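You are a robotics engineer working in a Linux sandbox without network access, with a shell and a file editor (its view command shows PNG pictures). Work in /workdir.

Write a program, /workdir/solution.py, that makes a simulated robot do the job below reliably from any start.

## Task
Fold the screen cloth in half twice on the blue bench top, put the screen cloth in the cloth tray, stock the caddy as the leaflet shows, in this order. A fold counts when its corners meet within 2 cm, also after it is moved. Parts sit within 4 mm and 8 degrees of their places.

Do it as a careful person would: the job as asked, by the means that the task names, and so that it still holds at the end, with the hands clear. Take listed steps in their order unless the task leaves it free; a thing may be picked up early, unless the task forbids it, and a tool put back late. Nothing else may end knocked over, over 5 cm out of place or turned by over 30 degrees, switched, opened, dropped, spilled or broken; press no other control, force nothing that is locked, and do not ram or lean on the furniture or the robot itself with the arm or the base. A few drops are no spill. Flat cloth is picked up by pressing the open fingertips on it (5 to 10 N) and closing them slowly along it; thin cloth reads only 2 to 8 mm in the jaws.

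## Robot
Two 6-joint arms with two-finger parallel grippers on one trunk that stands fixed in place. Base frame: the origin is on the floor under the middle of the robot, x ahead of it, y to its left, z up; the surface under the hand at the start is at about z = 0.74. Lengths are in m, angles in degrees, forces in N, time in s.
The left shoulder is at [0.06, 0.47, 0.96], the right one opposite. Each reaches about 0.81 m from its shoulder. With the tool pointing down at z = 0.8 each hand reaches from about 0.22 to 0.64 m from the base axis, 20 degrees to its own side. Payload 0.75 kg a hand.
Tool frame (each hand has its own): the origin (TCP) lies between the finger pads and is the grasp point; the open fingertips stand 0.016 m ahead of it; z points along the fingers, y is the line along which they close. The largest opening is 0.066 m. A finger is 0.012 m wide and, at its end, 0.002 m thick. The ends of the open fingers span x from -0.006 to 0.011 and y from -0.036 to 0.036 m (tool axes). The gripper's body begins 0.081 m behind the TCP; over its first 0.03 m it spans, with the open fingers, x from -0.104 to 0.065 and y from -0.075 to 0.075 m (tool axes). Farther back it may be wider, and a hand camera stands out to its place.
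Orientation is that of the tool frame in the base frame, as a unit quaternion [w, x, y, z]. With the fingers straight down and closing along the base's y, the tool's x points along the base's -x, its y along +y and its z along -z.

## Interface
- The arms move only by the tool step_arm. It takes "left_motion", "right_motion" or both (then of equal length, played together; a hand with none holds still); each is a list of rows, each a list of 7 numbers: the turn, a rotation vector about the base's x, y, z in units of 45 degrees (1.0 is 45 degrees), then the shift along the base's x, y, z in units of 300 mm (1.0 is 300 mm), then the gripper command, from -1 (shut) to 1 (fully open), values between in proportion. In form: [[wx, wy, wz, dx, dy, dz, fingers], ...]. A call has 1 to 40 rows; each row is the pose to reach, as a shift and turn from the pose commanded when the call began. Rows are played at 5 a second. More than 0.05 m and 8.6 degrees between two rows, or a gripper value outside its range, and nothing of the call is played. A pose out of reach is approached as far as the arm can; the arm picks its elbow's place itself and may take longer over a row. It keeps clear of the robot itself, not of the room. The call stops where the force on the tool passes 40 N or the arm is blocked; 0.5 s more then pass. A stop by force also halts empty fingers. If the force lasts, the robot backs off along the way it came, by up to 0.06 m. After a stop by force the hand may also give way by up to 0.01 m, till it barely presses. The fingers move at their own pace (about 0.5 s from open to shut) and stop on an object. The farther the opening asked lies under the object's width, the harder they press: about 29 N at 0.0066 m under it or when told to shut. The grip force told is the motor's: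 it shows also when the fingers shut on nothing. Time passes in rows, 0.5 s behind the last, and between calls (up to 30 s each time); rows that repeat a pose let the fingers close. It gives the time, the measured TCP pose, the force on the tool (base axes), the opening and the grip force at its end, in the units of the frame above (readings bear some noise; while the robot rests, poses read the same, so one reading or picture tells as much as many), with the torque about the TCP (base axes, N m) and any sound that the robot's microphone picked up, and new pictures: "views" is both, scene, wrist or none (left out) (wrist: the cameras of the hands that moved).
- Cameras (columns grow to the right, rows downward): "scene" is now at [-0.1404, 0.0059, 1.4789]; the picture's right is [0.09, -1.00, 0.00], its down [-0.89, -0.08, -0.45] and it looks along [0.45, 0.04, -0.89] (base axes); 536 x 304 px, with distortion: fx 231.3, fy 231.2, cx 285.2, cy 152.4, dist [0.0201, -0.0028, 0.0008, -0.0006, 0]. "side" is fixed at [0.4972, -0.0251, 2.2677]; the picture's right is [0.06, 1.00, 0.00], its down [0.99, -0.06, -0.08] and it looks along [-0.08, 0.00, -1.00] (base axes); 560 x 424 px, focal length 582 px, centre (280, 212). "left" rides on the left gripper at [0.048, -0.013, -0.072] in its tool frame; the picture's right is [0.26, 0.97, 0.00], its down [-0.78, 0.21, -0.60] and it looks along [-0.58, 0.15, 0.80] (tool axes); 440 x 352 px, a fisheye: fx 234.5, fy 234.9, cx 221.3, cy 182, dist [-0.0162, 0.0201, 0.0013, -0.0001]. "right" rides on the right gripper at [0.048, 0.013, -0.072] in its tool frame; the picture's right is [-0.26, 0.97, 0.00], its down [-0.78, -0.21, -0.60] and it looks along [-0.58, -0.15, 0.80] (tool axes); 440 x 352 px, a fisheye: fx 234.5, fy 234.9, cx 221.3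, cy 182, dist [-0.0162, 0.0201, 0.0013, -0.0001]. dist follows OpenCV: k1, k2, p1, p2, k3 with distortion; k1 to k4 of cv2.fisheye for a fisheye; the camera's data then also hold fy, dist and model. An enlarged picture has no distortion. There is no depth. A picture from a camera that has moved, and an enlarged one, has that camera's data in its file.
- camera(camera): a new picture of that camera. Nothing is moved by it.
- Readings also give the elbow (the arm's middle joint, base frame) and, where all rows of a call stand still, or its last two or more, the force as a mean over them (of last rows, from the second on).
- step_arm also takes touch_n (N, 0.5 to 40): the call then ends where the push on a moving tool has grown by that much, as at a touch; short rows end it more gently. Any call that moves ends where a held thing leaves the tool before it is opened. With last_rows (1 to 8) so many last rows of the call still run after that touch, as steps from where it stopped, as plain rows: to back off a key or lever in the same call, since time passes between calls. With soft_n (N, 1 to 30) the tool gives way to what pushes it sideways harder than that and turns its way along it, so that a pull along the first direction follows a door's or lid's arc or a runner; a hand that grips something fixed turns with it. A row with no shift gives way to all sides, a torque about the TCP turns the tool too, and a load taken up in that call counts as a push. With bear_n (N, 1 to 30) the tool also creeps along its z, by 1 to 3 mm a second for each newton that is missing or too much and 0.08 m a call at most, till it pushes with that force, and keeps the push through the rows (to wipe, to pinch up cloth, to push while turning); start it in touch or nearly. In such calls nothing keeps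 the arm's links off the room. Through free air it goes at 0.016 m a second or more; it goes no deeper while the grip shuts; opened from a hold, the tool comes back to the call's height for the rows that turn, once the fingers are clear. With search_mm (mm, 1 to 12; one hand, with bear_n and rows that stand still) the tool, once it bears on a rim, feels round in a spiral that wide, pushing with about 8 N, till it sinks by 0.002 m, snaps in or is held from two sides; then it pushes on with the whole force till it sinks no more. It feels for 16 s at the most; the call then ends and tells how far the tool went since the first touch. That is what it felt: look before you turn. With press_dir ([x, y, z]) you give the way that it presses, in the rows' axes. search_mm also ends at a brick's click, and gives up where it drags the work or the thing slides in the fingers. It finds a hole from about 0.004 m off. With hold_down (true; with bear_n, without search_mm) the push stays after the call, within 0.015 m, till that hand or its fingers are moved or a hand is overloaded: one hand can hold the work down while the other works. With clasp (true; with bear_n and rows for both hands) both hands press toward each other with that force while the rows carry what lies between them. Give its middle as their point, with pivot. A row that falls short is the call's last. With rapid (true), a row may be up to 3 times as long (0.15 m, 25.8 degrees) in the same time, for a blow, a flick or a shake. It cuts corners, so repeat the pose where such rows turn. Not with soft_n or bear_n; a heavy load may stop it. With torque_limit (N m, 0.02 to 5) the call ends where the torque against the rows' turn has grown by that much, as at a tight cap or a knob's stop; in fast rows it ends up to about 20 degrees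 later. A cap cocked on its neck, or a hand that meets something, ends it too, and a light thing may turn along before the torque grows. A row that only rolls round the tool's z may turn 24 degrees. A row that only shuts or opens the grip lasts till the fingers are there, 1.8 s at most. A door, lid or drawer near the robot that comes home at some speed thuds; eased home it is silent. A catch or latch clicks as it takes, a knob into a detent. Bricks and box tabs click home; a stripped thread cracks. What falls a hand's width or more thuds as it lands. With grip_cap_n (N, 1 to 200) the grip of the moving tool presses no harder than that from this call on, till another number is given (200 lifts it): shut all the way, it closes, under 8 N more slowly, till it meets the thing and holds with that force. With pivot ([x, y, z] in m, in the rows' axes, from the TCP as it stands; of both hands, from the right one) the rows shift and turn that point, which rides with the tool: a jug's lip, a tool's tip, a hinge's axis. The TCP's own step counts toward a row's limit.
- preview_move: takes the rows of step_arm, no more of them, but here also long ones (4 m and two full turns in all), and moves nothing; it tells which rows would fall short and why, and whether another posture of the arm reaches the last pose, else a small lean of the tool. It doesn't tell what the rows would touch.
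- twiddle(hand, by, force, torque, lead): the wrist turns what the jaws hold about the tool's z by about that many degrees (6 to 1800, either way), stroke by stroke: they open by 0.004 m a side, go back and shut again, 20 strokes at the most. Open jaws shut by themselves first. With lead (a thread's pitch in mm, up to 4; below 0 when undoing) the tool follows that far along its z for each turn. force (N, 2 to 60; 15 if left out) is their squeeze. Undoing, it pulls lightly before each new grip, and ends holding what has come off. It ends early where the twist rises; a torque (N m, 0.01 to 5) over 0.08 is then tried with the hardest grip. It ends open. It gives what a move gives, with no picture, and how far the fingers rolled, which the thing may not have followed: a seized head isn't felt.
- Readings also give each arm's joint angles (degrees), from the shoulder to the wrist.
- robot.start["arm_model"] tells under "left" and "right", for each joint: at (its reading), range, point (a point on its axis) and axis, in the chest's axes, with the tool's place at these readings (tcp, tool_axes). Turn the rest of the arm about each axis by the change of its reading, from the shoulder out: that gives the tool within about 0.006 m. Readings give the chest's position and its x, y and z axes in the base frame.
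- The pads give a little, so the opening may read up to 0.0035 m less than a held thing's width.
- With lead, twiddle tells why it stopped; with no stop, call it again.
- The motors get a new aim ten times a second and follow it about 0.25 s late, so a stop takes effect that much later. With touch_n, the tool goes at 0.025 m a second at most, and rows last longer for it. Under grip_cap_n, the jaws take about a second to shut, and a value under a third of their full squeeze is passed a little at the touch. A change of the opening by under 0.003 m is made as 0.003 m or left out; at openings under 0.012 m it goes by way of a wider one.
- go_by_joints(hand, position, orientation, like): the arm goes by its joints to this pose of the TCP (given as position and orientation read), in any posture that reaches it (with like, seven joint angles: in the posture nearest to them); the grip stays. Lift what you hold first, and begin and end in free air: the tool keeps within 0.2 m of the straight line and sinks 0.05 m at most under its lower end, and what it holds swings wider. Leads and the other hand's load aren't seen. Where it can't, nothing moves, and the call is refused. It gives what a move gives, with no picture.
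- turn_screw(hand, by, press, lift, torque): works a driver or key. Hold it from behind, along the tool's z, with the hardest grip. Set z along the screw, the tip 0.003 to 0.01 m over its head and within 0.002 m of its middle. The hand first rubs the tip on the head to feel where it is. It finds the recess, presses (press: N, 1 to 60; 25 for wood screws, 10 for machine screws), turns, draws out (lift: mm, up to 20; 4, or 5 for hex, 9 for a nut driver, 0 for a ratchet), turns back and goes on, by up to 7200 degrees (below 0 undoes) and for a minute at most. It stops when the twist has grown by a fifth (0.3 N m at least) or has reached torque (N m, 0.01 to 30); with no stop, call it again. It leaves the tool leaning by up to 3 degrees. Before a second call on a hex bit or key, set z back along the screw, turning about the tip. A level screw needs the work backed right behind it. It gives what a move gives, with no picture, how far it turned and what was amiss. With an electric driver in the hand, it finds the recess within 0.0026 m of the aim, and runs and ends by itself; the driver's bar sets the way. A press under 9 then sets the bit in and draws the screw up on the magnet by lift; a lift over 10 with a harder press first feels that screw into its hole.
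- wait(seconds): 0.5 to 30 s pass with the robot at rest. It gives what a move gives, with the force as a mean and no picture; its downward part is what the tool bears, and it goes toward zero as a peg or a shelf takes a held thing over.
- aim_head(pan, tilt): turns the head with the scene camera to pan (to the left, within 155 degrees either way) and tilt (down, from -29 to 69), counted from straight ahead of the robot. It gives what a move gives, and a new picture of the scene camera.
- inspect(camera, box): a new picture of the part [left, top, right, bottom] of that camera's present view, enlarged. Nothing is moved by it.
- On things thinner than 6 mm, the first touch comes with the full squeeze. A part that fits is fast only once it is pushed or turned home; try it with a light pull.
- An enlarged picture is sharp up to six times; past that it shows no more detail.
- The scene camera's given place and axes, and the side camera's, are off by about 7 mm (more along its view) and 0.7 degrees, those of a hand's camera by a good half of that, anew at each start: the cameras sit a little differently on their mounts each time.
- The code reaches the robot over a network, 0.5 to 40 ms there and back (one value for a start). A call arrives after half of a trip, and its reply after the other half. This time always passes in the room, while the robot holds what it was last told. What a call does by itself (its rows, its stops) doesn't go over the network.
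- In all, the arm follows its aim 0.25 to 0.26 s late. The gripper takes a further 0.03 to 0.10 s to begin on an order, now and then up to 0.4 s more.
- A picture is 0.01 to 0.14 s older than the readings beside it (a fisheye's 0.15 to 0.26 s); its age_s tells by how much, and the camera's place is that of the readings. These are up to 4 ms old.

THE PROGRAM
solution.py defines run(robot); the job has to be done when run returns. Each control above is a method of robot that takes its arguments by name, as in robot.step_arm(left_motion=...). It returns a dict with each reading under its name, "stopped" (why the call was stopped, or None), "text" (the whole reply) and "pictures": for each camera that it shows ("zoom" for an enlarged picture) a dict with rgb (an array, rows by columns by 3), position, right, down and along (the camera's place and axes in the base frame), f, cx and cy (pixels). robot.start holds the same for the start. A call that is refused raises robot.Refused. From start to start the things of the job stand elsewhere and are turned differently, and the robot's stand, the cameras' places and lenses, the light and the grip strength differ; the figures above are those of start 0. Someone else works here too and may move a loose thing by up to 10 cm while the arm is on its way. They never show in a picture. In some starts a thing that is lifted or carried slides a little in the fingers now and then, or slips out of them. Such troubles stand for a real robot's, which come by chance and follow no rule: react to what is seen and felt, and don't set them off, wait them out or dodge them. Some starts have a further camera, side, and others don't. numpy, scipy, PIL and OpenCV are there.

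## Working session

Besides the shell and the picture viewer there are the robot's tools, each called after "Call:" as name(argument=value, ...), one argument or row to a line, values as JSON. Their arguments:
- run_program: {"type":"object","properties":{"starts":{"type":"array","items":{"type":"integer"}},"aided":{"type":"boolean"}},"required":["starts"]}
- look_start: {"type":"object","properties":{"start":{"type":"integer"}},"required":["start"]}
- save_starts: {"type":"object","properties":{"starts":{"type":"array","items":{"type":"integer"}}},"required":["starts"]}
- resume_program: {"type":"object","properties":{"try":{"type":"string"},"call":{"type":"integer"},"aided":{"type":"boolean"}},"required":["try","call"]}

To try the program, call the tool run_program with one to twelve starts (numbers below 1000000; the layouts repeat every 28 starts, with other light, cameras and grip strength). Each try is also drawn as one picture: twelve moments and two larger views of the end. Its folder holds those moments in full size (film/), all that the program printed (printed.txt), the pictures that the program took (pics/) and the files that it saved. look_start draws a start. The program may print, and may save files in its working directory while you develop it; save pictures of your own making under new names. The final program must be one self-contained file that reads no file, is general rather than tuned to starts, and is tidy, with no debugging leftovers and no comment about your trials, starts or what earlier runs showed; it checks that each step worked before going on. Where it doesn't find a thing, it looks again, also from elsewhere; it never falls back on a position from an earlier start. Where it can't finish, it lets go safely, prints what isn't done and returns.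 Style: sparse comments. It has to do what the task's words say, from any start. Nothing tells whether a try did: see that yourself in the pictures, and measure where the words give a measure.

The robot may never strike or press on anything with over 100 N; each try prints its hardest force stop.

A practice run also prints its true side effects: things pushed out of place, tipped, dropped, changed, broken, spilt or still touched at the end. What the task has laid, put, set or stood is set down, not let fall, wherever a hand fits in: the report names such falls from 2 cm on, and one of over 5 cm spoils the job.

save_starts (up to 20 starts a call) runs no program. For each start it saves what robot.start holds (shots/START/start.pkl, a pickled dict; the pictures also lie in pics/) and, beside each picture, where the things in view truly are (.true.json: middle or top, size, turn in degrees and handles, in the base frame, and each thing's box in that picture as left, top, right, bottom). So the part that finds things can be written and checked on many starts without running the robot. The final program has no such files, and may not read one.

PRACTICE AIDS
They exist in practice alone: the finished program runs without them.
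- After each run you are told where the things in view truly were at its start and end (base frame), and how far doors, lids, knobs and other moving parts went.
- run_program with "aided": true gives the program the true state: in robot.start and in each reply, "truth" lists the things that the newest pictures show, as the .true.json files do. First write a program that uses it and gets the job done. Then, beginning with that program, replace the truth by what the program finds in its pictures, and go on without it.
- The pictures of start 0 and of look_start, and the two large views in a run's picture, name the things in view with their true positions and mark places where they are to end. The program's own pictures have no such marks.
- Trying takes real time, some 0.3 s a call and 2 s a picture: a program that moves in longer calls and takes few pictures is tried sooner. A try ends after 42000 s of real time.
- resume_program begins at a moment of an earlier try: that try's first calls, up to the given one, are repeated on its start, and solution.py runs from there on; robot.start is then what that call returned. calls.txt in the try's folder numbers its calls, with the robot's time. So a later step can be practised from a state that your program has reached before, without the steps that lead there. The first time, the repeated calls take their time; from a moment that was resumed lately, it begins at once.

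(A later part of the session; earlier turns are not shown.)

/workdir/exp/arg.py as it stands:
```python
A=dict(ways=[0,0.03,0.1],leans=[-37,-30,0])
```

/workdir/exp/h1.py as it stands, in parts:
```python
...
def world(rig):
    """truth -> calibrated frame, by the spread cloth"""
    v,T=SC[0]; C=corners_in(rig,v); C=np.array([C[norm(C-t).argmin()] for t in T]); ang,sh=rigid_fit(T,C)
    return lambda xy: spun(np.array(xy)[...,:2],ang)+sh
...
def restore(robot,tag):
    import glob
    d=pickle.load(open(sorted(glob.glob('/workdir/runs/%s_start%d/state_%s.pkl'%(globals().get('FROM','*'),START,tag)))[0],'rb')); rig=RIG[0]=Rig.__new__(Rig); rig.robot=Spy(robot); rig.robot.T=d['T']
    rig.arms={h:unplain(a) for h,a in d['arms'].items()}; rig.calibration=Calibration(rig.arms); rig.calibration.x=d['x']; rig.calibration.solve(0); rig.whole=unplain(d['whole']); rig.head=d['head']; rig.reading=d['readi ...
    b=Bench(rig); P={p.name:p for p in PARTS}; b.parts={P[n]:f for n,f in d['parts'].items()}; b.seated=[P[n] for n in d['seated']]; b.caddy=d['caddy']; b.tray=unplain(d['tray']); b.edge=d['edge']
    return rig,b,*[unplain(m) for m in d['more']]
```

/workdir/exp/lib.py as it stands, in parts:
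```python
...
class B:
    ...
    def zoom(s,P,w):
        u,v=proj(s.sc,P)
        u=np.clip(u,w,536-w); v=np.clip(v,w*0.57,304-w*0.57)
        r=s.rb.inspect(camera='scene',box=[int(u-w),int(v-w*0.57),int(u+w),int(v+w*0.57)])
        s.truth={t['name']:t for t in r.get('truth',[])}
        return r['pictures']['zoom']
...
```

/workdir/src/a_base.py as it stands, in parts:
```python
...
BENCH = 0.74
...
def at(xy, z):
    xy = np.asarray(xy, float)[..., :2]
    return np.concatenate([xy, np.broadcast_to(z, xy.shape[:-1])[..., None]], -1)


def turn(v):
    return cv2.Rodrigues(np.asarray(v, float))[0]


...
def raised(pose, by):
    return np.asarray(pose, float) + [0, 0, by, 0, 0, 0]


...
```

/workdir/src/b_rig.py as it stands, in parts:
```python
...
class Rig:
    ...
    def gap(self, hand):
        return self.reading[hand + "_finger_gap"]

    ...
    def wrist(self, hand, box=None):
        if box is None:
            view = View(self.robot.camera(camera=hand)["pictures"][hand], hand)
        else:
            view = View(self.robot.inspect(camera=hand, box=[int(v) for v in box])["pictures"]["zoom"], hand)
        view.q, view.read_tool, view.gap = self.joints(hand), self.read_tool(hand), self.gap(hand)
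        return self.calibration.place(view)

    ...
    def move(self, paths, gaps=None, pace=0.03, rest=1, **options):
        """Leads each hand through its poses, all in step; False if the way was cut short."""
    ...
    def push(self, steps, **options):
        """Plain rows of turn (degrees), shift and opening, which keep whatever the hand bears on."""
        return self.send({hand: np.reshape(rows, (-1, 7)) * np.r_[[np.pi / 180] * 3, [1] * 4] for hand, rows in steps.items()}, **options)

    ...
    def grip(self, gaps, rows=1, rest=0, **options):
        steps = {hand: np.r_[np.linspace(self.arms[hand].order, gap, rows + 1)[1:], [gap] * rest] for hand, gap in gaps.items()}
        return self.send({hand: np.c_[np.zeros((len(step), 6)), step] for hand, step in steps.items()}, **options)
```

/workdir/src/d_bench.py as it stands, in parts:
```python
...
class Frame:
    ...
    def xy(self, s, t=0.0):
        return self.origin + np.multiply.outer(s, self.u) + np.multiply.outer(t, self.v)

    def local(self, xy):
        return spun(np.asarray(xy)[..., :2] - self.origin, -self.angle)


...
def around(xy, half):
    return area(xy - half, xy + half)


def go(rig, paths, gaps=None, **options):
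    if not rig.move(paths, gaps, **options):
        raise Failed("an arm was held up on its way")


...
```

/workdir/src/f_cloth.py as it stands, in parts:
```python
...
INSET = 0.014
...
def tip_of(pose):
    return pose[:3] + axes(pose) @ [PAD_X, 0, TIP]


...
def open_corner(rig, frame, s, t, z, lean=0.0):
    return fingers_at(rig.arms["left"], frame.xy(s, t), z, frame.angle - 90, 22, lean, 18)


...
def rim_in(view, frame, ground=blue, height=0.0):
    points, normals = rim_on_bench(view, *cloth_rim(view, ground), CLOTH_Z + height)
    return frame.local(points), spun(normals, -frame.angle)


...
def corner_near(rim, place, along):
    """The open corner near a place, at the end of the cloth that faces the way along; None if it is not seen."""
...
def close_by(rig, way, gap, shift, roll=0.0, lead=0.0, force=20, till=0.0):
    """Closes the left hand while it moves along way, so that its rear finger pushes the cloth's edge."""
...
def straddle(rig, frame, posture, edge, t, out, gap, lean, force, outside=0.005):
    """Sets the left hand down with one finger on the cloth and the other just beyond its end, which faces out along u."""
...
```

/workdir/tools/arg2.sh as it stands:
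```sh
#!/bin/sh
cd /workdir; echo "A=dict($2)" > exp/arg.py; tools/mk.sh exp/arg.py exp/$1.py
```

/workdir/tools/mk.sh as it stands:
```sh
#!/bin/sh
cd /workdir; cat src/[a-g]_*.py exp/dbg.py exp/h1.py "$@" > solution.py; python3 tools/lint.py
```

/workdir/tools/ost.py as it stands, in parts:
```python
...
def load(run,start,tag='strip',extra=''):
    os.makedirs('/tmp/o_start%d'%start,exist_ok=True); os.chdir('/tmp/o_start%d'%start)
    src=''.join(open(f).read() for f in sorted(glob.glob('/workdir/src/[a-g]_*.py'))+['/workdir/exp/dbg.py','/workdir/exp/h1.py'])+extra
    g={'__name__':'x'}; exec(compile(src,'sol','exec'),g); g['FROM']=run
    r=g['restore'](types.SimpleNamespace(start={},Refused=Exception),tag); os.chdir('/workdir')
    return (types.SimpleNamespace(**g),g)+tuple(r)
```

View /workdir/v/a513.png

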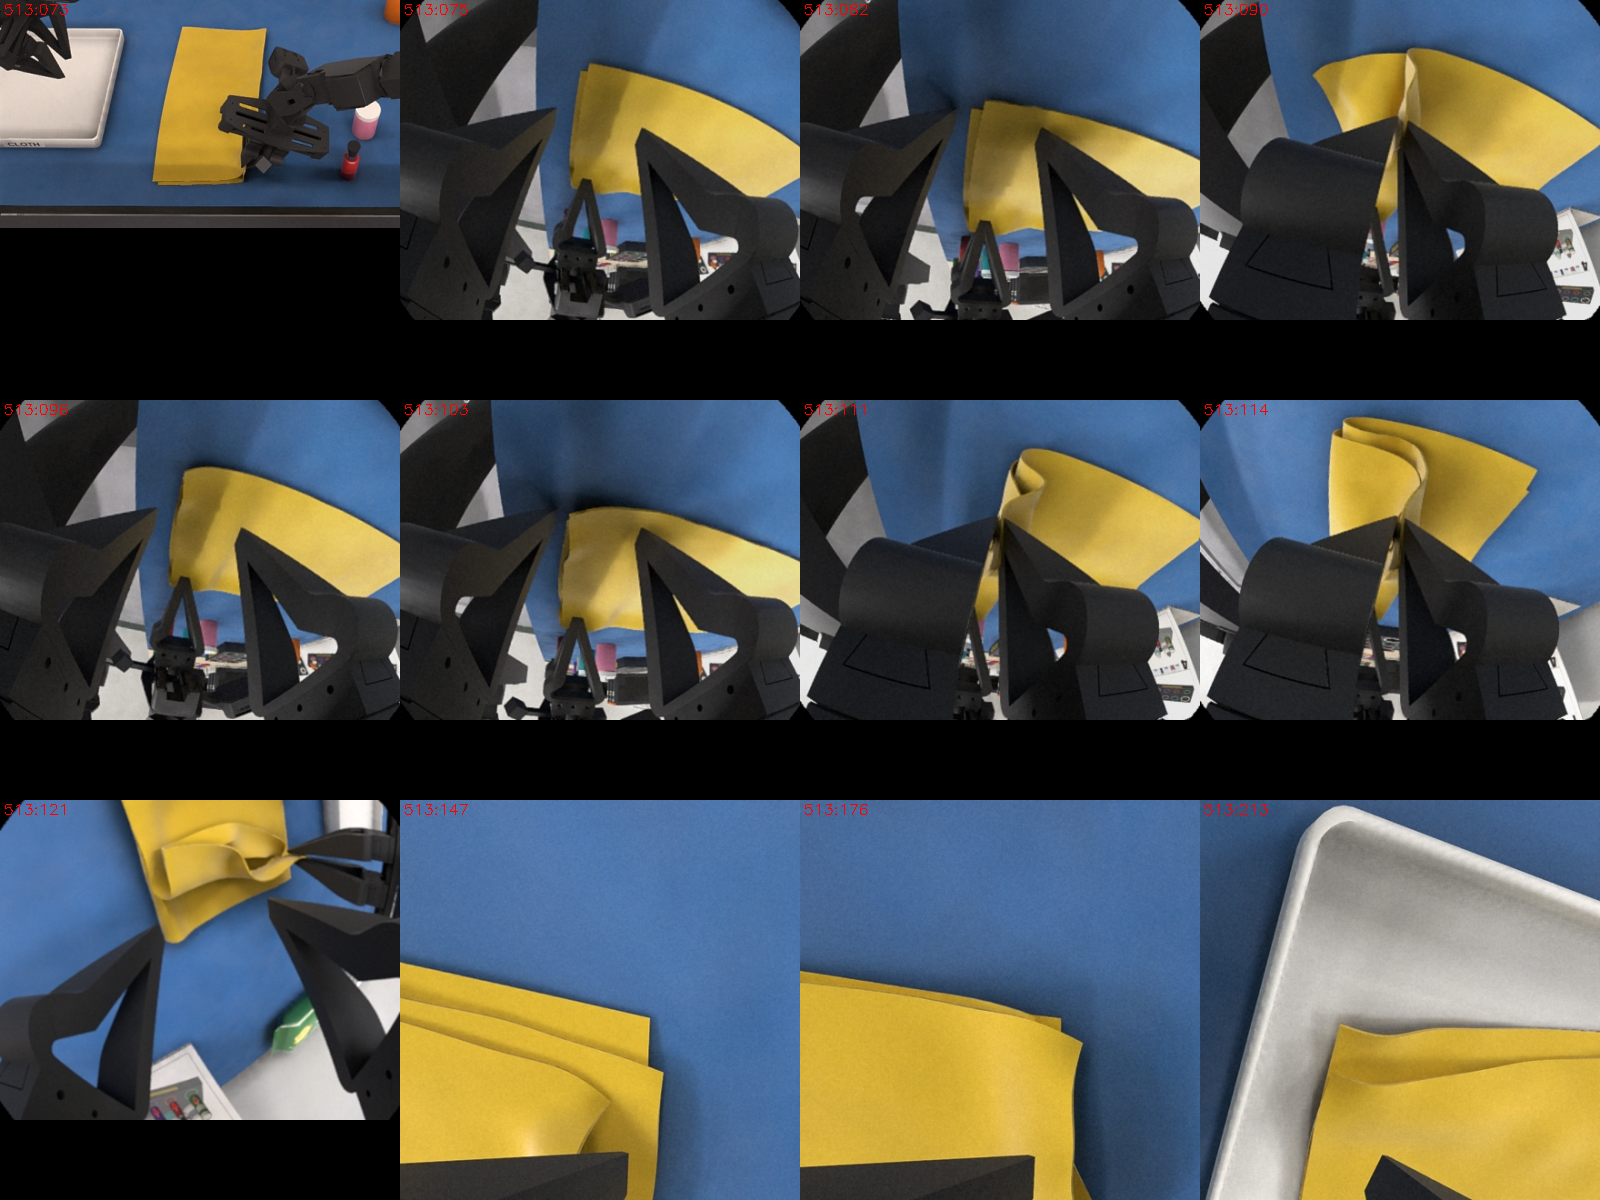

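View /workdir/v/a519.png

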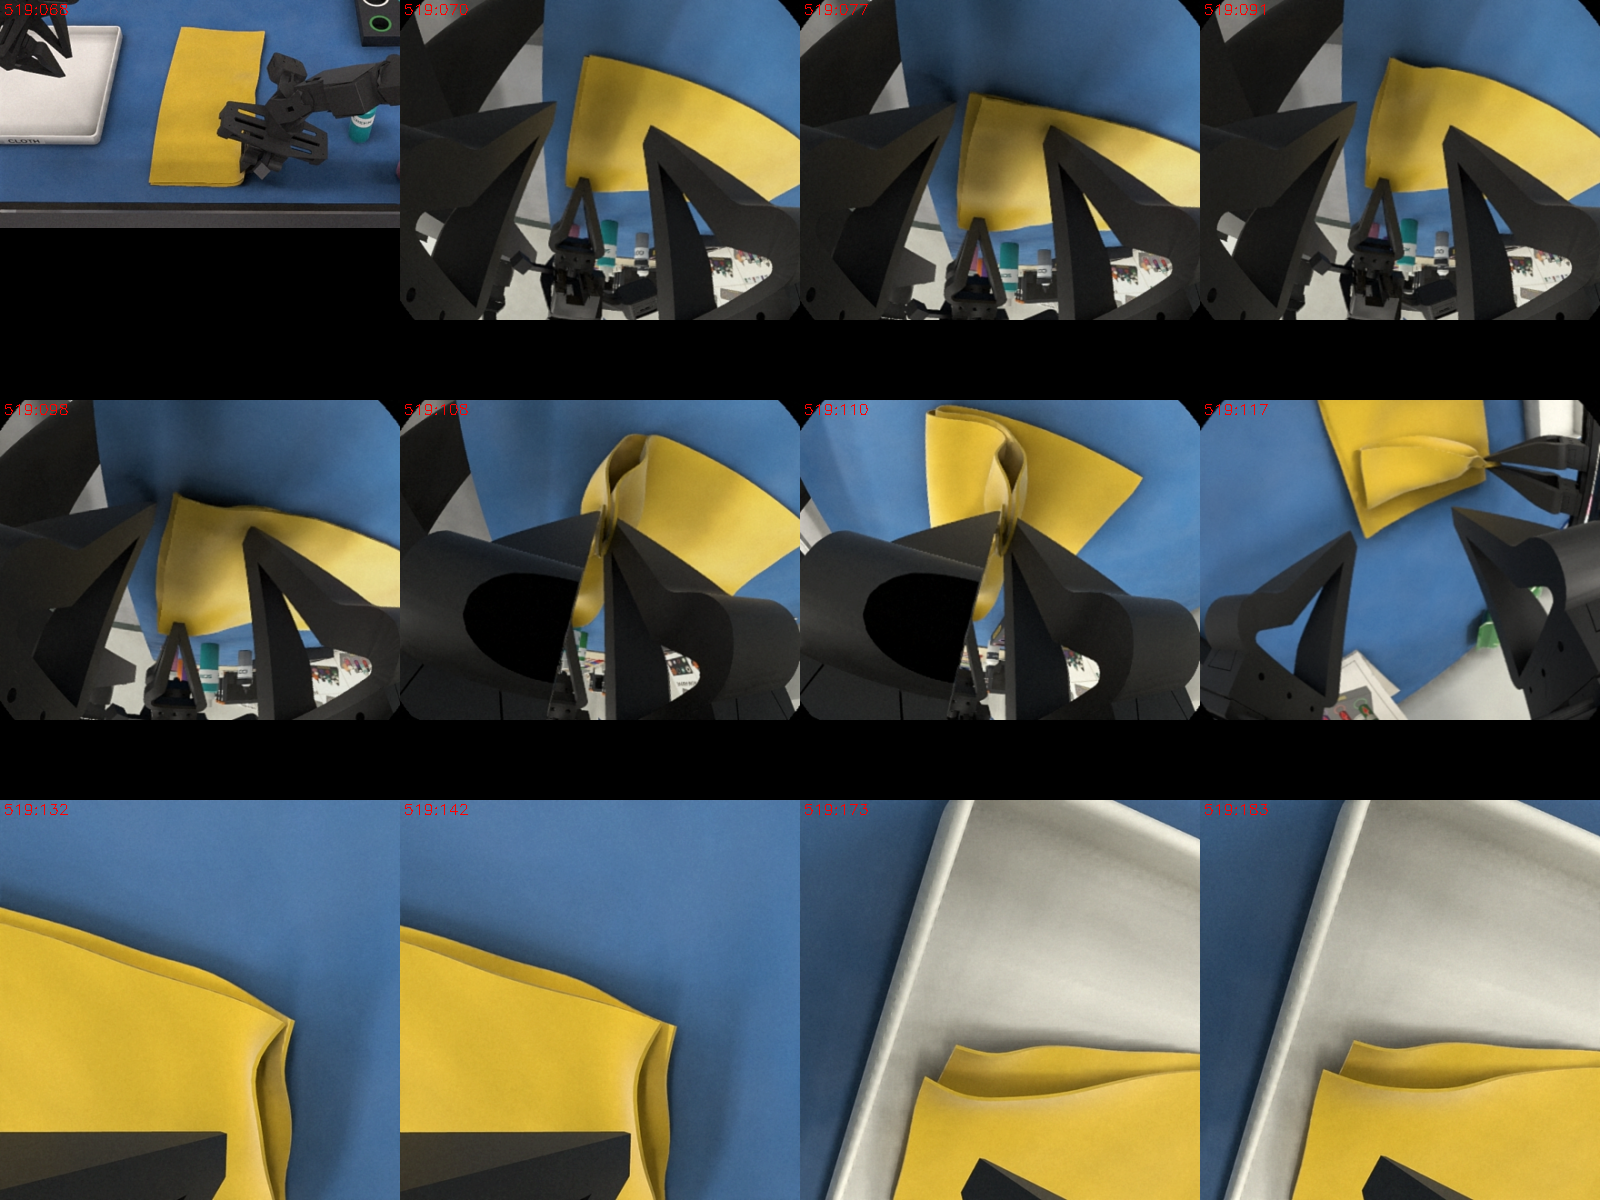

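```bash
cd /workdir && cat tools/tk2.py; python3 tools/tk2.py 226 238 241
```

```text
import sys,re,glob
for r in sys.argv[1:]:
  for d in sorted(glob.glob(f'/workdir/runs/{r}_*')):
    t=open(d+'/log.txt').read()
    if 'C take' not in t and 'N lifted' not in t: continue
    t=t[t.index('C f1'):]; t=t.split('C far')[0]; out=d[-3:]
    for l in t.split('\n'):
        w=l.split(); P=re.findall(r'\(([^)]*)\)',l)
        if l.startswith('C f1'): out+=' (%s)'%P[1]+(' '+w[-1] if w[-1][-1]!=']' and w[-1]!='0.0' else '')
        elif l.startswith('N land'): out+=' L'+' '.join(w[-3:])
        elif l[:4] in('N cl','N fi','N ag','N li'): out+=' '+w[1][0]+w[3]
        elif l.startswith('C take'): out+=' LOST' if float(w[-1])>0.4 else ' ok'
        if l[:4]=='N li': out+=' |'
    print(out)
358 (3 8 2) LNone 4.1 3.0 (-2 3 17) 11.8 c11.8 f3.4 l3.4 | ok
424 (3 5 1) LNone 4.6 3.2 (-2 2 10) 13.3 c7.3 l7.5 | ok
426 (1 3 1) LNone 2.5 2.9 (-1 4 5) 12.5 c6.1 l6.1 | ok
430 (4 6 2) LNone 2.2 3.1 (-4 5 27) 12.0 c3.3 l3.3 | ok
441 (2 4 2) LNone 2.7 3.0 (-2 3 4) 12.0 c6.9 l6.9 | ok
460 (4 5 2) LNone 4.0 3.2 (-2 5 12) 11.7 c9.3 f3.9 l4.2 | ok
463 (3 5 2) LNone 3.3 3.1 (-2 4 15) 12.3 c12.6 f10.8 a10.5 l10.8 | LNone 3.4 3.0 (1 8 11) 12.0 c11.4 f3.3 l3.6 | ok
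465 (3 6 2) LNone 3.8 3.0 (0 6 1) 13.3 c5.9 l5.9 | ok
430 (2 4 2) LNone 2.5 3.2 (-3 1 17) 13.2 c11.7 f11.1 a9.3 l10.5 | LNone 2.0 3.2 (-4 5 14) 11.4 c8.1 l8.1 | ok
431 (2 4 2) LNone 3.2 2.8 (-3 3 10) 13.5 c5.1 l4.3 | ok
459 (3 6 2) LNone 4.3 2.8 (-1 4 2) 13.3 c6.7 l4.8 | ok
460 (2 3 2) LNone 4.6 3.2 (-2 -3 1) 13.2 c4.5 l3.6 | ok
463 (6 4 2) LNone 2.8 3.2 (-2 3 15) 12.9 c4.5 l2.7 | ok
466 (5 6 2) LNone 4.2 3.1 (-3 6 10) 11.2 c6.4 l4.0 | ok
467 (3 3 2) LNone 5.5 3.6 (1 -1 6) 12.4 c6.2 l4.4 | ok
468 (4 5 2) L-5.6 4.5 3.2 (-4 3 27) 11.8 c4.6 l2.9 | ok
469 (5 8 2) L-6.5 2.7 2.8 (-4 6 27) 13.0 c4.5 l2.9 | ok
470 (3 4 2) LNone 4.6 3.1 (-3 2 5) 11.5 c6.2 l4.7 | ok
471 (3 4 2) LNone 4.4 2.9 (-2 4 12) 11.5 c10.9 f9.0 a8.4 l7.8 | ok
472 (3 3 2) LNone 4.6 3.1 (-3 2 13) 11.5 c11.8 f7.6 l7.6 | ok
474 (5 8 2) L-5.2 4.6 3.1 (-1 2 15) 12.9 c6.0 l1.7 | LOST (14 8 12) L-4.3 4.5 3.4 (8 3 19) 11.8 c4.8 l2.5 | ok
475 (4 6 2) LNone 5.0 3.3 (-2 6 5) 13.0 c6.8 l6.1 | ok
476 (4 4 2) LNone 3.8 3.1 (-4 3 28) 12.3 c4.8 l2.8 | ok
477 (4 7 2) L-7.3 4.5 3.1 (2 5 2) 13.0 c5.1 l2.1 | LOST (18 2 2) LNone 4.5 3.1 (-1 0 4) 12.5 c10.6 f5.8 l2.6 | ok
478 (3 2 2) LNone 3.2 3.3 (-5 1 28) 12.2 c4.6 l3.0 | ok
479 (4 6 2) LNone 4.2 3.2 (-3 6 3) 12.7 c5.0 l4.7 | ok
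480 (4 7 2) LNone 4.1 3.0 (-3 5 17) 10.4 c12.8 f11.2 a9.7 l11.0 | (5 10 7) LNone 3.9 3.2 (-3 8 16) 12.8 c13.0 f11.0 a9.7 l11.0 | (5 10 6) LNone 3.9 3.2 (-2 8 17) 10.4 c12.8 f11.2 a9.4 l10.4 | (4 10 4) LNone 3.7 2.9 (-4 11 17) 12.2 c12.4 f10.6 a3.1 l3.1 | ok
481 (1 1 1) LNone 3.4 3.1 (-2 -2 12) 13.0 c8.6 f7.5 l7.5 | ok
482 (4 10 2) LNone 3.4 2.9 (-2 10 4) 12.0 c5.9 l4.0 | ok
483 (1 3 2) LNone 3.3 3.3 (-5 1 16) 12.5 c9.9 f9.9 a3.6 l3.6 | ok
484 (3 8 2) LNone 4.1 3.1 (-3 6 17) 13.3 c12.2 f10.4 a8.3 l5.7 | LOST (1 3 5) LNone 4.2 3.1 (-3 2 4) 12.7 c4.4 l3.1 | ok
```

```bash
cd /workdir && grep -H "SAVE strip" runs/226_*/log.txt runs/238_*/log.txt runs/241_*/log.txt | sed 's/runs.//; s/.log.txt:SAVE strip//' | tr '\n' ';'; echo; cat > exp/e83.py <<'EOF'
FROM=A.get('src') or ('241' if START>=473 else '238')
def say(rig,frame,tag):
    rig.zoom(around(frame.xy(0.0),0.2)); Q=tc(rig); L=np.c_[frame.local(world(rig)(Q)),Q[:,2]-0.741]; p=tip_of(rig.pose('left')); p=np.r_[frame.local(p),p[2]-BENCH]
    if tag=='land': Z[:]=p,L[2],L[3]
    log('T %-6s#%d'%(tag,rig.robot.n),'gap %.1f'%(rig.gap('left')*1000),'tip',((p-Z[0])*1000).round(1),'Fz',rig.reading['left_force'][2],'c2,c1',mm([L[2]-Z[1],L[1]-Z[1]]),'c0-c3',mm([L[0]-L[3]]),'c3',mm([L[3]-Z[2]]))
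    rig.wrist('left',[150,40,290,180])
Z=[]
def pinch_open_corner(rig, frame, corner, gap, loose=0.013, light=A.get('light',0.005)):
    go(rig, {"left": open_corner(rig, frame, corner[0] + 0.015, corner[1] - 0.005, 0.05)}, {"left": gap}, rest=2, grip_cap_n=200)
    seen = corner_near(rim_in(rig.wrist("left"), frame), corner, -U)
    corner = corner if seen is None else seen
    straddle(rig, frame, open_corner, corner[0], corner[1] - INSET, -1, gap, 2.7, 8)
    say(rig,frame,'land')
    close_by(rig, frame.u, gap, (gap - loose) / 2, lead=0.004, till=loose)
    say(rig,frame,'loose')
    pose = raised(rig.pose("left"), 0.003)
    rig.move({"left": pose}, pace=0.002)
    say(rig,frame,'up')
    rig.move({"left": pose + [*0.004 * frame.u, 0, 0, 0, 0]}, {"left": light}, pace=0.002, rest=5, grip_cap_n=4)
    say(rig,frame,'light')
    if rig.gap("left") > 0.0083:
        rig.grip({"left": light}, rest=3, grip_cap_n=20)
        say(rig,frame,'firm')
    if rig.gap("left") > 0.0083:
        rig.grip({"left": rig.gap("left") + 0.006}, rest=1)
        rig.grip({"left": 0.0}, rest=2, grip_cap_n=200)
        say(rig,frame,'again')
    s, t = frame.local(tip_of(rig.pose("left"))) - [0.005, 0]
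    for _ in range(3):
        if rig.move({"left": open_corner(rig, frame, s + 0.014, t, 0.028)}, pace=0.01):
            break
    say(rig,frame,'lift')
    rig.grip({"left": 0.0}, rest=4, grip_cap_n=20)
    say(rig,frame,'grip')
    return corner, np.array([s, t])
def run(robot):
    rig,bench,frame,near=restore(robot,'strip')
    pinch_open_corner(rig,frame,near,0.04)
EOF
tools/arg2.sh e83 ""
```

```text
226_start358 76;226_start424 89;226_start426 86;226_start430 61;226_start431 63;226_start441 104;226_start459 64;226_start460 59;226_start463 61;226_start463 81;226_start465 65;238_start430 75;238_start430 97;238_start431 62;238_start459 62;238_start460 62;238_start463 61;238_start466 83;238_start467 63;238_start468 59;238_start469 105;238_start470 75;238_start471 86;238_start472 60;241_start474 57;241_start475 56;241_start476 72;241_start477 61;241_start478 58;241_start479 57;241_start480 86;241_start481 81;241_start482 78;241_start483 60;241_start484 77;
```

Call:
resume_program(
  try="241_start474",
  call=57,
  aided=true,
)

```text
start 474: the program ran to its end; ended at 123 s after 24 calls; force stops 0; side effects: cs cloth is still touched; picture: runs/274_start474/film.png
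truly, at the start (base frame, m): screen cloth middle [0.482, 0.06, 0.741], its own corners [[0.323, 0.198, 0.741], [0.343, -0.098, 0.741], [0.64, -0.073, 0.742], [0.619, 0.214, 0.741]], 100% lying open; blue bench top top [0.635, 0.025, 0.74], turned -90.0 degrees; cloth tray inside top [0.485, 0.36, 0.744], turned -90.0 degrees; cleaning caddy middle [0.604, -0.38, 0.754], turned 75.0 degrees; solvent bottle middle [0.412, -0.305, 0.793], turned 83.0 degrees; screen spray middle [0.473, -0.381, 0.794], turned 127.0 degrees; finger cot tube middle [0.458, -0.194, 0.775], turned 31.0 degrees; air blower middle [0.422, -0.475, 0.794], turned -167.0 degrees; swab tube middle [0.301, -0.421, 0.783], turned -62.0 degrees; lens brush middle [0.645, -0.109, 0.78], turned 153.0 degrees; inspection torch middle [0.476, -0.254, 0.782], turned -149.0 degrees; sticker tub middle [0.372, -0.154, 0.769], turned 71.0 degrees
truly, at the end (base frame, m): screen cloth middle [0.451, 0.098, 0.743], its own corners [[0.598, 0.174, 0.743], [0.34, 0.149, 0.78], [0.301, 0.155, 0.741], [0.592, 0.168, 0.741]], 50% lying open; blue bench top top [0.635, 0.025, 0.74], turned -90.0 degrees; cloth tray inside top [0.485, 0.36, 0.744], turned -90.0 degrees; cleaning caddy middle [0.604, -0.38, 0.754], turned 75.0 degrees; solvent bottle middle [0.412, -0.305, 0.793], turned 83.0 degrees; screen spray middle [0.473, -0.381, 0.794], turned 127.0 degrees; finger cot tube middle [0.458, -0.194, 0.775], turned 31.0 degrees; air blower middle [0.422, -0.475, 0.794], turned -167.0 degrees; swab tube middle [0.301, -0.421, 0.783], turned -62.0 degrees; lens brush middle [0.645, -0.109, 0.78], turned 153.0 degrees; inspection torch middle [0.476, -0.254, 0.782], turned -149.0 degrees; sticker tub middle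 [0.372, -0.154, 0.769], turned 71.0 degrees; cloth tray middle [0.485, 0.36, 0.752], turned -90.0 degrees
```

Call:
resume_program(
  try="241_start477",
  call=61,
  aided=true,
)

```text
start 477: the program ran to its end; ended at 130 s after 27 calls; force stops 0; side effects: cs cloth is still touched; picture: runs/275_start477/film.png
truly, at the start (base frame, m): screen cloth middle [0.454, 0.068, 0.741], its own corners [[0.282, 0.191, 0.741], [0.33, -0.103, 0.741], [0.624, -0.05, 0.742], [0.576, 0.234, 0.741]], 100% lying open; blue bench top top [0.585, 0.025, 0.74], turned -90.0 degrees; cloth tray inside top [0.435, 0.36, 0.744], turned -90.0 degrees; cleaning caddy middle [0.59, -0.249, 0.754], turned -90.0 degrees; solvent bottle middle [0.393, -0.485, 0.793], turned -72.0 degrees; screen spray middle [0.276, -0.143, 0.794], turned -8.0 degrees; finger cot tube middle [0.443, -0.18, 0.775], turned 6.0 degrees; air blower middle [0.414, -0.249, 0.794], turned -133.0 degrees; swab tube middle [0.472, -0.348, 0.783], turned 159.0 degrees; lens brush middle [0.32, -0.318, 0.78], turned 58.0 degrees; inspection torch middle [0.305, -0.407, 0.782], turned 4.0 degrees; sticker tub middle [0.323, -0.252, 0.769], turned -159.0 degrees; leaflet middle [0.777, -0.223, 0.873], turned -90.0 degrees
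truly, at the end (base frame, m): screen cloth middle [0.415, 0.106, 0.745], its own corners [[0.561, 0.181, 0.742], [0.299, 0.171, 0.779], [0.301, 0.165, 0.767], [0.559, 0.172, 0.741]], 46% lying open; blue bench top top [0.585, 0.025, 0.74], turned -90.0 degrees; cloth tray inside top [0.435, 0.36, 0.744], turned -90.0 degrees; cleaning caddy middle [0.59, -0.249, 0.754], turned -90.0 degrees; solvent bottle middle [0.393, -0.485, 0.793], turned -72.0 degrees; screen spray middle [0.276, -0.143, 0.794], turned -8.0 degrees; finger cot tube middle [0.443, -0.18, 0.775], turned 6.0 degrees; air blower middle [0.414, -0.249, 0.794], turned -133.0 degrees; swab tube middle [0.472, -0.348, 0.783], turned 159.0 degrees; lens brush middle [0.32, -0.318, 0.78], turned 58.0 degrees; inspection torch middle [0.305, -0.407, 0.782], turned 4.0 degrees; sticker tub middle [0.323, -0.252, 0.769], turned -159.0 degrees; cloth tray middle [0.435, 0.36, 0.752], turned -90.0 degrees
```

```bash
cd /workdir; for f in runs/27[45]_*/log.txt; do echo $f; grep -E "^T|STOP" $f; done; ls runs/274_*/s_*l.png
```

```text
runs/274_start474/log.txt
T land  #8 gap 40.0 tip [0. 0. 0.] Fz 12.4 c2,c1 (0 0 0) (7 8 2) c0-c3 (6 6 2) c3 (0 0 0)
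T loose #11 gap 13.2 tip [15.2 -2.2  0.8] Fz 12.1 c2,c1 (25 -6 0) (24 -5 15) c0-c3 (6 6 2) c3 (0 0 0)
T up    #14 gap 10.8 tip [14.   0.3  2.2] Fz -6.4 c2,c1 (17 -6 2) (24 -5 17) c0-c3 (6 6 2) c3 (0 0 0)
T light #17 gap 4.1 tip [19.9 -1.7  3. ] Fz 4.1 c2,c1 (8 1 0) (34 -7 17) c0-c3 (6 6 2) c3 (0 0 0)
T lift  #20 gap 4.1 tip [28.8 -1.  24.1] Fz -9.3 c2,c1 (6 2 0) (44 -8 38) c0-c3 (6 6 2) c3 (0 0 0)
T grip  #23 gap 2.0 tip [30.3 -0.7 25.3] Fz -2.1 c2,c1 (6 2 0) (45 -7 39) c0-c3 (6 6 2) c3 (0 0 0)
runs/275_start477/log.txt
T land  #8 gap 40.5 tip [0. 0. 0.] Fz 17.1 c2,c1 (0 0 0) (5 7 3) c0-c3 (6 7 1) c3 (0 0 0)
T loose #11 gap 11.7 tip [13.6 -1.6  0.4] Fz 15.3 c2,c1 (25 -3 0) (22 2 11) c0-c3 (4 8 1) c3 (0 0 0)
T up    #14 gap 12.2 tip [13.6 -1.   2.8] Fz -8.3 c2,c1 (25 -2 2) (22 3 14) c0-c3 (4 8 1) c3 (0 0 0)
T light #17 gap 10.4 tip [17.3 -2.   2.8] Fz 4.7 c2,c1 (28 -3 2) (27 2 14) c0-c3 (2 9 1) c3 (0 0 0)
T firm  #20 gap 8.0 tip [17.7 -2.   2.8] Fz 3.8 c2,c1 (30 -4 1) (28 2 14) c0-c3 (2 9 1) c3 (0 0 0)
T lift  #23 gap 7.8 tip [26.3 -1.6 25.9] Fz -7.0 c2,c1 (38 -4 25) (37 2 38) c0-c3 (2 9 1) c3 (0 0 0)
T grip  #26 gap 7.4 tip [26.6 -1.6 26.3] Fz -7.2 c2,c1 (39 -4 25) (37 2 38) c0-c3 (2 9 1) c3 (0 0 0)
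runs/274_start474/s_002l.png
runs/274_start474/s_007l.png
runs/274_start474/s_009l.png
runs/274_start474/s_012l.png
runs/274_start474/s_015l.png
runs/274_start474/s_018l.png
runs/274_start474/s_021l.png
runs/274_start474/s_024l.png
```

```bash
cd /workdir && python3 - <<'EOF'
s=open('exp/e83.py').read()
a=s.index('    pose = raised(rig.pose("left"), 0.003)'); b=s.index("    say(rig,frame,'light')")
s=s[:a]+'''    spin = at(-frame.v, 0) * A['roll']; arm = rig.pose('left')[:3] - tip_of(rig.pose('left')) + at(frame.u * loose / 2, 0)
    rig.push({'left': [[*spin * k, *(turn(np.radians(spin * k)) @ arm - arm + k * at(frame.u * A.get('adv', 0.002), A.get('up', 0.002))), loose] for k in np.linspace(0.2, 1, 5)]})
    say(rig,frame,'roll')
    shift = A.get('shift', 0.004)
    rig.push({'left': [[0, 0, 0, *at(frame.u * shift * k, 0), light] for k in (0.33, 0.67, 1, 1, 1, 1, 1, 1)]}, grip_cap_n=4)
'''+s[b:]
open('exp/e84.py','w').write(s)
EOF
tools/arg2.sh e84 "roll=18"; cat src/c_room.py | tail -32; grep -h "N plan" runs/{198,207,208,238,241}_*/log.txt | grep "\[\]" | awk '{print $4,$5,$6,$7,$8}' | sort | head -20
```

```text
def hand_points(hand, gap):
    """Points on the hand's outside, in its tool frame."""
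    return np.vstack([finger_points(-1, gap), finger_points(1, gap), BODY[hand]])


class Solid:
    """An upright box with rounded corners; without sides it is a cylinder."""

    def __init__(self, centre, top, sides=(0, 0), radius=0.0, angle=0.0):
        self.centre, self.top, self.angle = np.array(centre[:2], float), top, angle
        self.half, self.radius = np.array(sides) / 2, radius

    def distance(self, points):
        out = np.abs(spun(points[..., :2] - self.centre, -self.angle)) - self.half
        beside = norm(np.maximum(out, 0)) + np.minimum(out.max(-1), 0) - self.radius
        above = points[..., 2] - self.top
        return np.hypot(np.maximum(beside, 0), np.maximum(above, 0)) + np.minimum(np.maximum(beside, above), 0)


TRUNK = Solid((0, 0), 0.84, (0.36, 1.4))


def clearance(points, solids):
    return min([0.1] + [solid.distance(points).min() for solid in solids])


def swept(hand, poses, gap):
    points = hand_points(hand, gap)
    return np.vstack([points @ axes(pose).T + pose[:3] for pose in poses])


[403. 115.6] 0.0 9.5 []
[403. 129.9] 0.0 7.5 []
[407. 104.5] -3.2 17.9 []
[407. 111.6] -2.8 17.0 []
[407. 117.7] -2.8 15.6 []
[407. 125.3] 2.8 1.9 []
[407. 137.3] -1.2 9.1 []
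[407. 59.2] -3.2 17.4 []
[407. 59.3] -3.2 16.9 []
[407. 61.3] -3.2 16.8 []
[407. 61.9] -3.2 17.6 []
[407. 62.1] -4.8 16.1 []
[407. 79.2] -3.2 19.0 []
[407. 84.6] -3.2 18.3 []
[407. 85.2] -4.8 18.7 []
[407. 85.3] -3.2 18.6 []
[407. 86.9] -3.2 19.3 []
[407. 88.2] -3.2 19.0 []
[407. 88.3] -3.2 19.3 []
[407. 89.7] -3.2 18.7 []
```

Call:
resume_program(
  try="241_start474",
  call=57,
  aided=true,
)

```text
start 474: the program ran to its end; ended at 123 s after 24 calls; force stops 0; side effects: cs cloth is still touched; picture: runs/276_start474/film.png
truly, at the start (base frame, m): screen cloth middle [0.482, 0.06, 0.741], its own corners [[0.323, 0.198, 0.741], [0.343, -0.098, 0.741], [0.64, -0.073, 0.742], [0.619, 0.214, 0.741]], 100% lying open; blue bench top top [0.635, 0.025, 0.74], turned -90.0 degrees; cloth tray inside top [0.485, 0.36, 0.744], turned -90.0 degrees; cleaning caddy middle [0.604, -0.38, 0.754], turned 75.0 degrees; solvent bottle middle [0.412, -0.305, 0.793], turned 83.0 degrees; screen spray middle [0.473, -0.381, 0.794], turned 127.0 degrees; finger cot tube middle [0.458, -0.194, 0.775], turned 31.0 degrees; air blower middle [0.422, -0.475, 0.794], turned -167.0 degrees; swab tube middle [0.301, -0.421, 0.783], turned -62.0 degrees; lens brush middle [0.645, -0.109, 0.78], turned 153.0 degrees; inspection torch middle [0.476, -0.254, 0.782], turned -149.0 degrees; sticker tub middle [0.372, -0.154, 0.769], turned 71.0 degrees
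truly, at the end (base frame, m): screen cloth middle [0.452, 0.097, 0.746], its own corners [[0.596, 0.175, 0.742], [0.34, 0.157, 0.775], [0.341, 0.151, 0.772], [0.592, 0.168, 0.741]], 47% lying open; blue bench top top [0.635, 0.025, 0.74], turned -90.0 degrees; cloth tray inside top [0.485, 0.36, 0.744], turned -90.0 degrees; cleaning caddy middle [0.604, -0.38, 0.754], turned 75.0 degrees; solvent bottle middle [0.412, -0.305, 0.793], turned 83.0 degrees; screen spray middle [0.473, -0.381, 0.794], turned 127.0 degrees; finger cot tube middle [0.458, -0.194, 0.775], turned 31.0 degrees; air blower middle [0.422, -0.475, 0.794], turned -167.0 degrees; swab tube middle [0.301, -0.421, 0.783], turned -62.0 degrees; lens brush middle [0.645, -0.109, 0.78], turned 153.0 degrees; inspection torch middle [0.476, -0.254, 0.782], turned -149.0 degrees; sticker tub middle [0.372, -0.154, 0.769], turned 71.0 degrees; cloth tray middle [0.485, 0.36, 0.752], turned -90.0 degrees
```

Call:
resume_program(
  try="241_start480",
  call=86,
  aided=true,
)

```text
start 480: the program ran to its end; ended at 194 s after 31 calls; force stops 0; side effects: cs cloth is still touched; picture: runs/277_start480/film.png
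truly, at the start (base frame, m): screen cloth middle [0.408, 0.162, 0.741], its own corners [[0.249, 0.301, 0.741], [0.268, 0.004, 0.741], [0.566, 0.028, 0.742], [0.545, 0.316, 0.741]], 100% lying open; blue bench top top [0.535, 0.125, 0.74], turned -90.0 degrees; cloth tray inside top [0.385, 0.46, 0.744], turned -90.0 degrees; cleaning caddy middle [0.465, -0.237, 0.754], turned -92.0 degrees; solvent bottle middle [0.212, -0.112, 0.793], turned -21.0 degrees; screen spray middle [0.48, -0.032, 0.794], turned -90.0 degrees; finger cot tube middle [0.293, -0.414, 0.775], turned 147.0 degrees; air blower middle [0.338, -0.203, 0.794], turned -84.0 degrees; swab tube middle [0.289, -0.329, 0.783], turned 60.0 degrees; lens brush middle [0.314, -0.14, 0.78], turned -93.0 degrees; inspection torch middle [0.256, -0.038, 0.782], turned 156.0 degrees; sticker tub middle [0.225, -0.371, 0.769], turned -43.0 degrees; cloth tray middle [0.385, 0.46, 0.752], turned -90.0 degrees; leaflet middle [0.702, -0.089, 0.873], turned -78.0 degrees
truly, at the end (base frame, m): screen cloth middle [0.41, 0.09, 0.744], its own corners [[0.56, 0.158, 0.742], [0.3, 0.157, 0.774], [0.302, 0.154, 0.76], [0.556, 0.151, 0.741]], 48% lying open; blue bench top top [0.535, 0.125, 0.74], turned -90.0 degrees; cloth tray inside top [0.385, 0.46, 0.744], turned -90.0 degrees; cleaning caddy middle [0.465, -0.237, 0.754], turned -92.0 degrees; solvent bottle middle [0.212, -0.112, 0.793], turned -21.0 degrees; screen spray middle [0.561, -0.42, 0.794], turned -130.0 degrees; finger cot tube middle [0.293, -0.414, 0.775], turned 147.0 degrees; air blower middle [0.338, -0.203, 0.794], turned -84.0 degrees; swab tube middle [0.289, -0.329, 0.783], turned 60.0 degrees; lens brush middle [0.314,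 -0.14, 0.78], turned -93.0 degrees; inspection torch middle [0.375, -0.432, 0.782], turned 99.0 degrees; sticker tub middle [0.225, -0.371, 0.769], turned -43.0 degrees; cloth tray middle [0.385, 0.46, 0.752], turned -90.0 degrees; leaflet middle [0.702, -0.089, 0.873], turned -78.0 degrees
```

```bash
cd /workdir; for f in runs/27[67]_*/log.txt; do echo $f; grep -E "^T|STOP|SHORT" $f; done
```

```text
runs/276_start474/log.txt
T land  #8 gap 40.6 tip [0. 0. 0.] Fz 14.0 c2,c1 (0 0 0) (5 8 2) c0-c3 (6 6 2) c3 (0 0 0)
T loose #11 gap 12.7 tip [14.  -2.6  0.7] Fz 11.1 c2,c1 (26 -3 0) (22 3 8) c0-c3 (5 7 1) c3 (0 0 0)
SHORT call 13 ch, approached as far as the arm can: row 5 (row 5: the arm can't take that pose from this posture; short by 0.001 m and 4.0 degrees)
T roll  #14 gap 13.0 tip [16.8 -2.8  1.1] Fz 9.6 c2,c1 (29 -3 0) (24 2 7) c0-c3 (5 7 1) c3 (0 0 0)
STOP call 16 stopped in row 6 (left hand): the held thing left the tool; the commanded pose is now the measured one
T light #17 gap 5.6 tip [20.1 -0.4  0.2] Fz 2.0 c2,c1 (34 -2 0) (34 5 3) c0-c3 (5 7 1) c3 (0 0 0)
T lift  #20 gap 5.5 tip [31.1 -5.1 31.7] Fz 2.4 c2,c1 (45 -5 31) (44 1 34) c0-c3 (5 7 1) c3 (0 0 0)
T grip  #23 gap 4.2 tip [31.1 -4.9 31.9] Fz 2.5 c2,c1 (46 -6 31) (45 1 34) c0-c3 (5 7 1) c3 (0 0 0)
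runs/277_start480/log.txt
T land  #8 gap 40.7 tip [0. 0. 0.] Fz 11.7 c2,c1 (0 0 0) (6 6 2) c0-c3 (5 7 1) c3 (0 0 0)
T loose #11 gap 12.2 tip [14.5 -1.7  0.4] Fz 14.0 c2,c1 (26 -2 0) (24 2 13) c0-c3 (4 7 1) c3 (-1 1 0)
SHORT call 13 ch, approached as far as the arm can: row 4 (row 4: the arm can't take that pose from this posture; short by 0.001 m and 5.0 degrees)
T roll  #14 gap 12.8 tip [20.5 -5.6  1.7] Fz 14.8 c2,c1 (31 -5 0) (27 -0 12) c0-c3 (4 7 1) c3 (-1 1 0)
T light #17 gap 13.0 tip [20.7 -5.7  1.8] Fz 15.4 c2,c1 (31 -5 0) (27 -0 12) c0-c3 (4 7 1) c3 (-1 1 0)
T firm  #20 gap 8.6 tip [20.5 -5.5  1.4] Fz 10.3 c2,c1 (33 -5 0) (29 -0 12) c0-c3 (4 7 1) c3 (-1 1 0)
T again #24 gap 6.7 tip [22.5 -5.   1.3] Fz 5.9 c2,c1 (36 -4 0) (32 -0 12) c0-c3 (4 7 1) c3 (-1 1 0)
T lift  #27 gap 6.3 tip [28.8 -1.4 18.8] Fz -6.0 c2,c1 (42 -1 19) (41 2 32) c0-c3 (4 7 1) c3 (-1 1 0)
T grip  #30 gap 6.3 tip [29.6 -1.8 19.3] Fz -6.1 c2,c1 (43 -1 19) (41 2 32) c0-c3 (4 7 1) c3 (-1 1 0)
```

```bash
cd /workdir && cat tools/ost.py; grep -h SHORT runs/276_*/log.txt; python3 - <<'EOF'
import pickle
d=pickle.load(open('/workdir/shots/0/start.pkl','rb')); print(d['arm_model']['left']['range'])
for r,n in (('276_start474','012l'),('276_start474','015l'),('277_start480','012l'),('277_start480','015l')):
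    import numpy as np
    v=pickle.load(open(f'/workdir/runs/{r}/k_{n}.pkl','rb'))['view']; print(r,n,np.degrees(v['q']).round(1),v['read_tool'][0],v['read_tool'][1][:,2].round(2))
EOF
```

```text
"""offline: load(run,start,tag) -> namespace g, rig, bench, more"""
import glob,os,types,sys
def load(run,start,tag='strip',extra=''):
    os.makedirs('/tmp/o_start%d'%start,exist_ok=True); os.chdir('/tmp/o_start%d'%start)
    src=''.join(open(f).read() for f in sorted(glob.glob('/workdir/src/[a-g]_*.py'))+['/workdir/exp/dbg.py','/workdir/exp/h1.py'])+extra
    g={'__name__':'x'}; exec(compile(src,'sol','exec'),g); g['FROM']=run
    r=g['restore'](types.SimpleNamespace(start={},Refused=Exception),tag); os.chdir('/workdir')
    return (types.SimpleNamespace(**g),g)+tuple(r)
SHORT call 13 ch, approached as far as the arm can: row 5 (row 5: the arm can't take that pose from this posture; short by 0.001 m and 4.0 degrees)
[[-175.0, 175.0], [-104.0, 70.0], [0.0, 0.0], [2.0, 178.0], [-175.0, 175.0], [-105.0, 126.0], [-175.0, 175.0]]
276_start474 012l [ 45.2  28.1 119.3  39.5  19.8 -76.8] [0.3206 0.1469 0.7574] [ 0.05 -0.36 -0.93]
276_start474 015l [ 51.   26.6 125.4  16.4   2.  -53.7] [0.3203 0.1454 0.757 ] [ 0.27 -0.35 -0.9 ]
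277_start480 012l [ 48.3  24.6 126.5  53.4  14.5 -94.5] [0.2904 0.1512 0.7614] [ 0.07 -0.39 -0.92]
277_start480 015l [  51.6   23.8  130.5   94.8    4.2 -136.7] [0.2925 0.1528 0.7609] [ 0.21 -0.39 -0.9 ]
```

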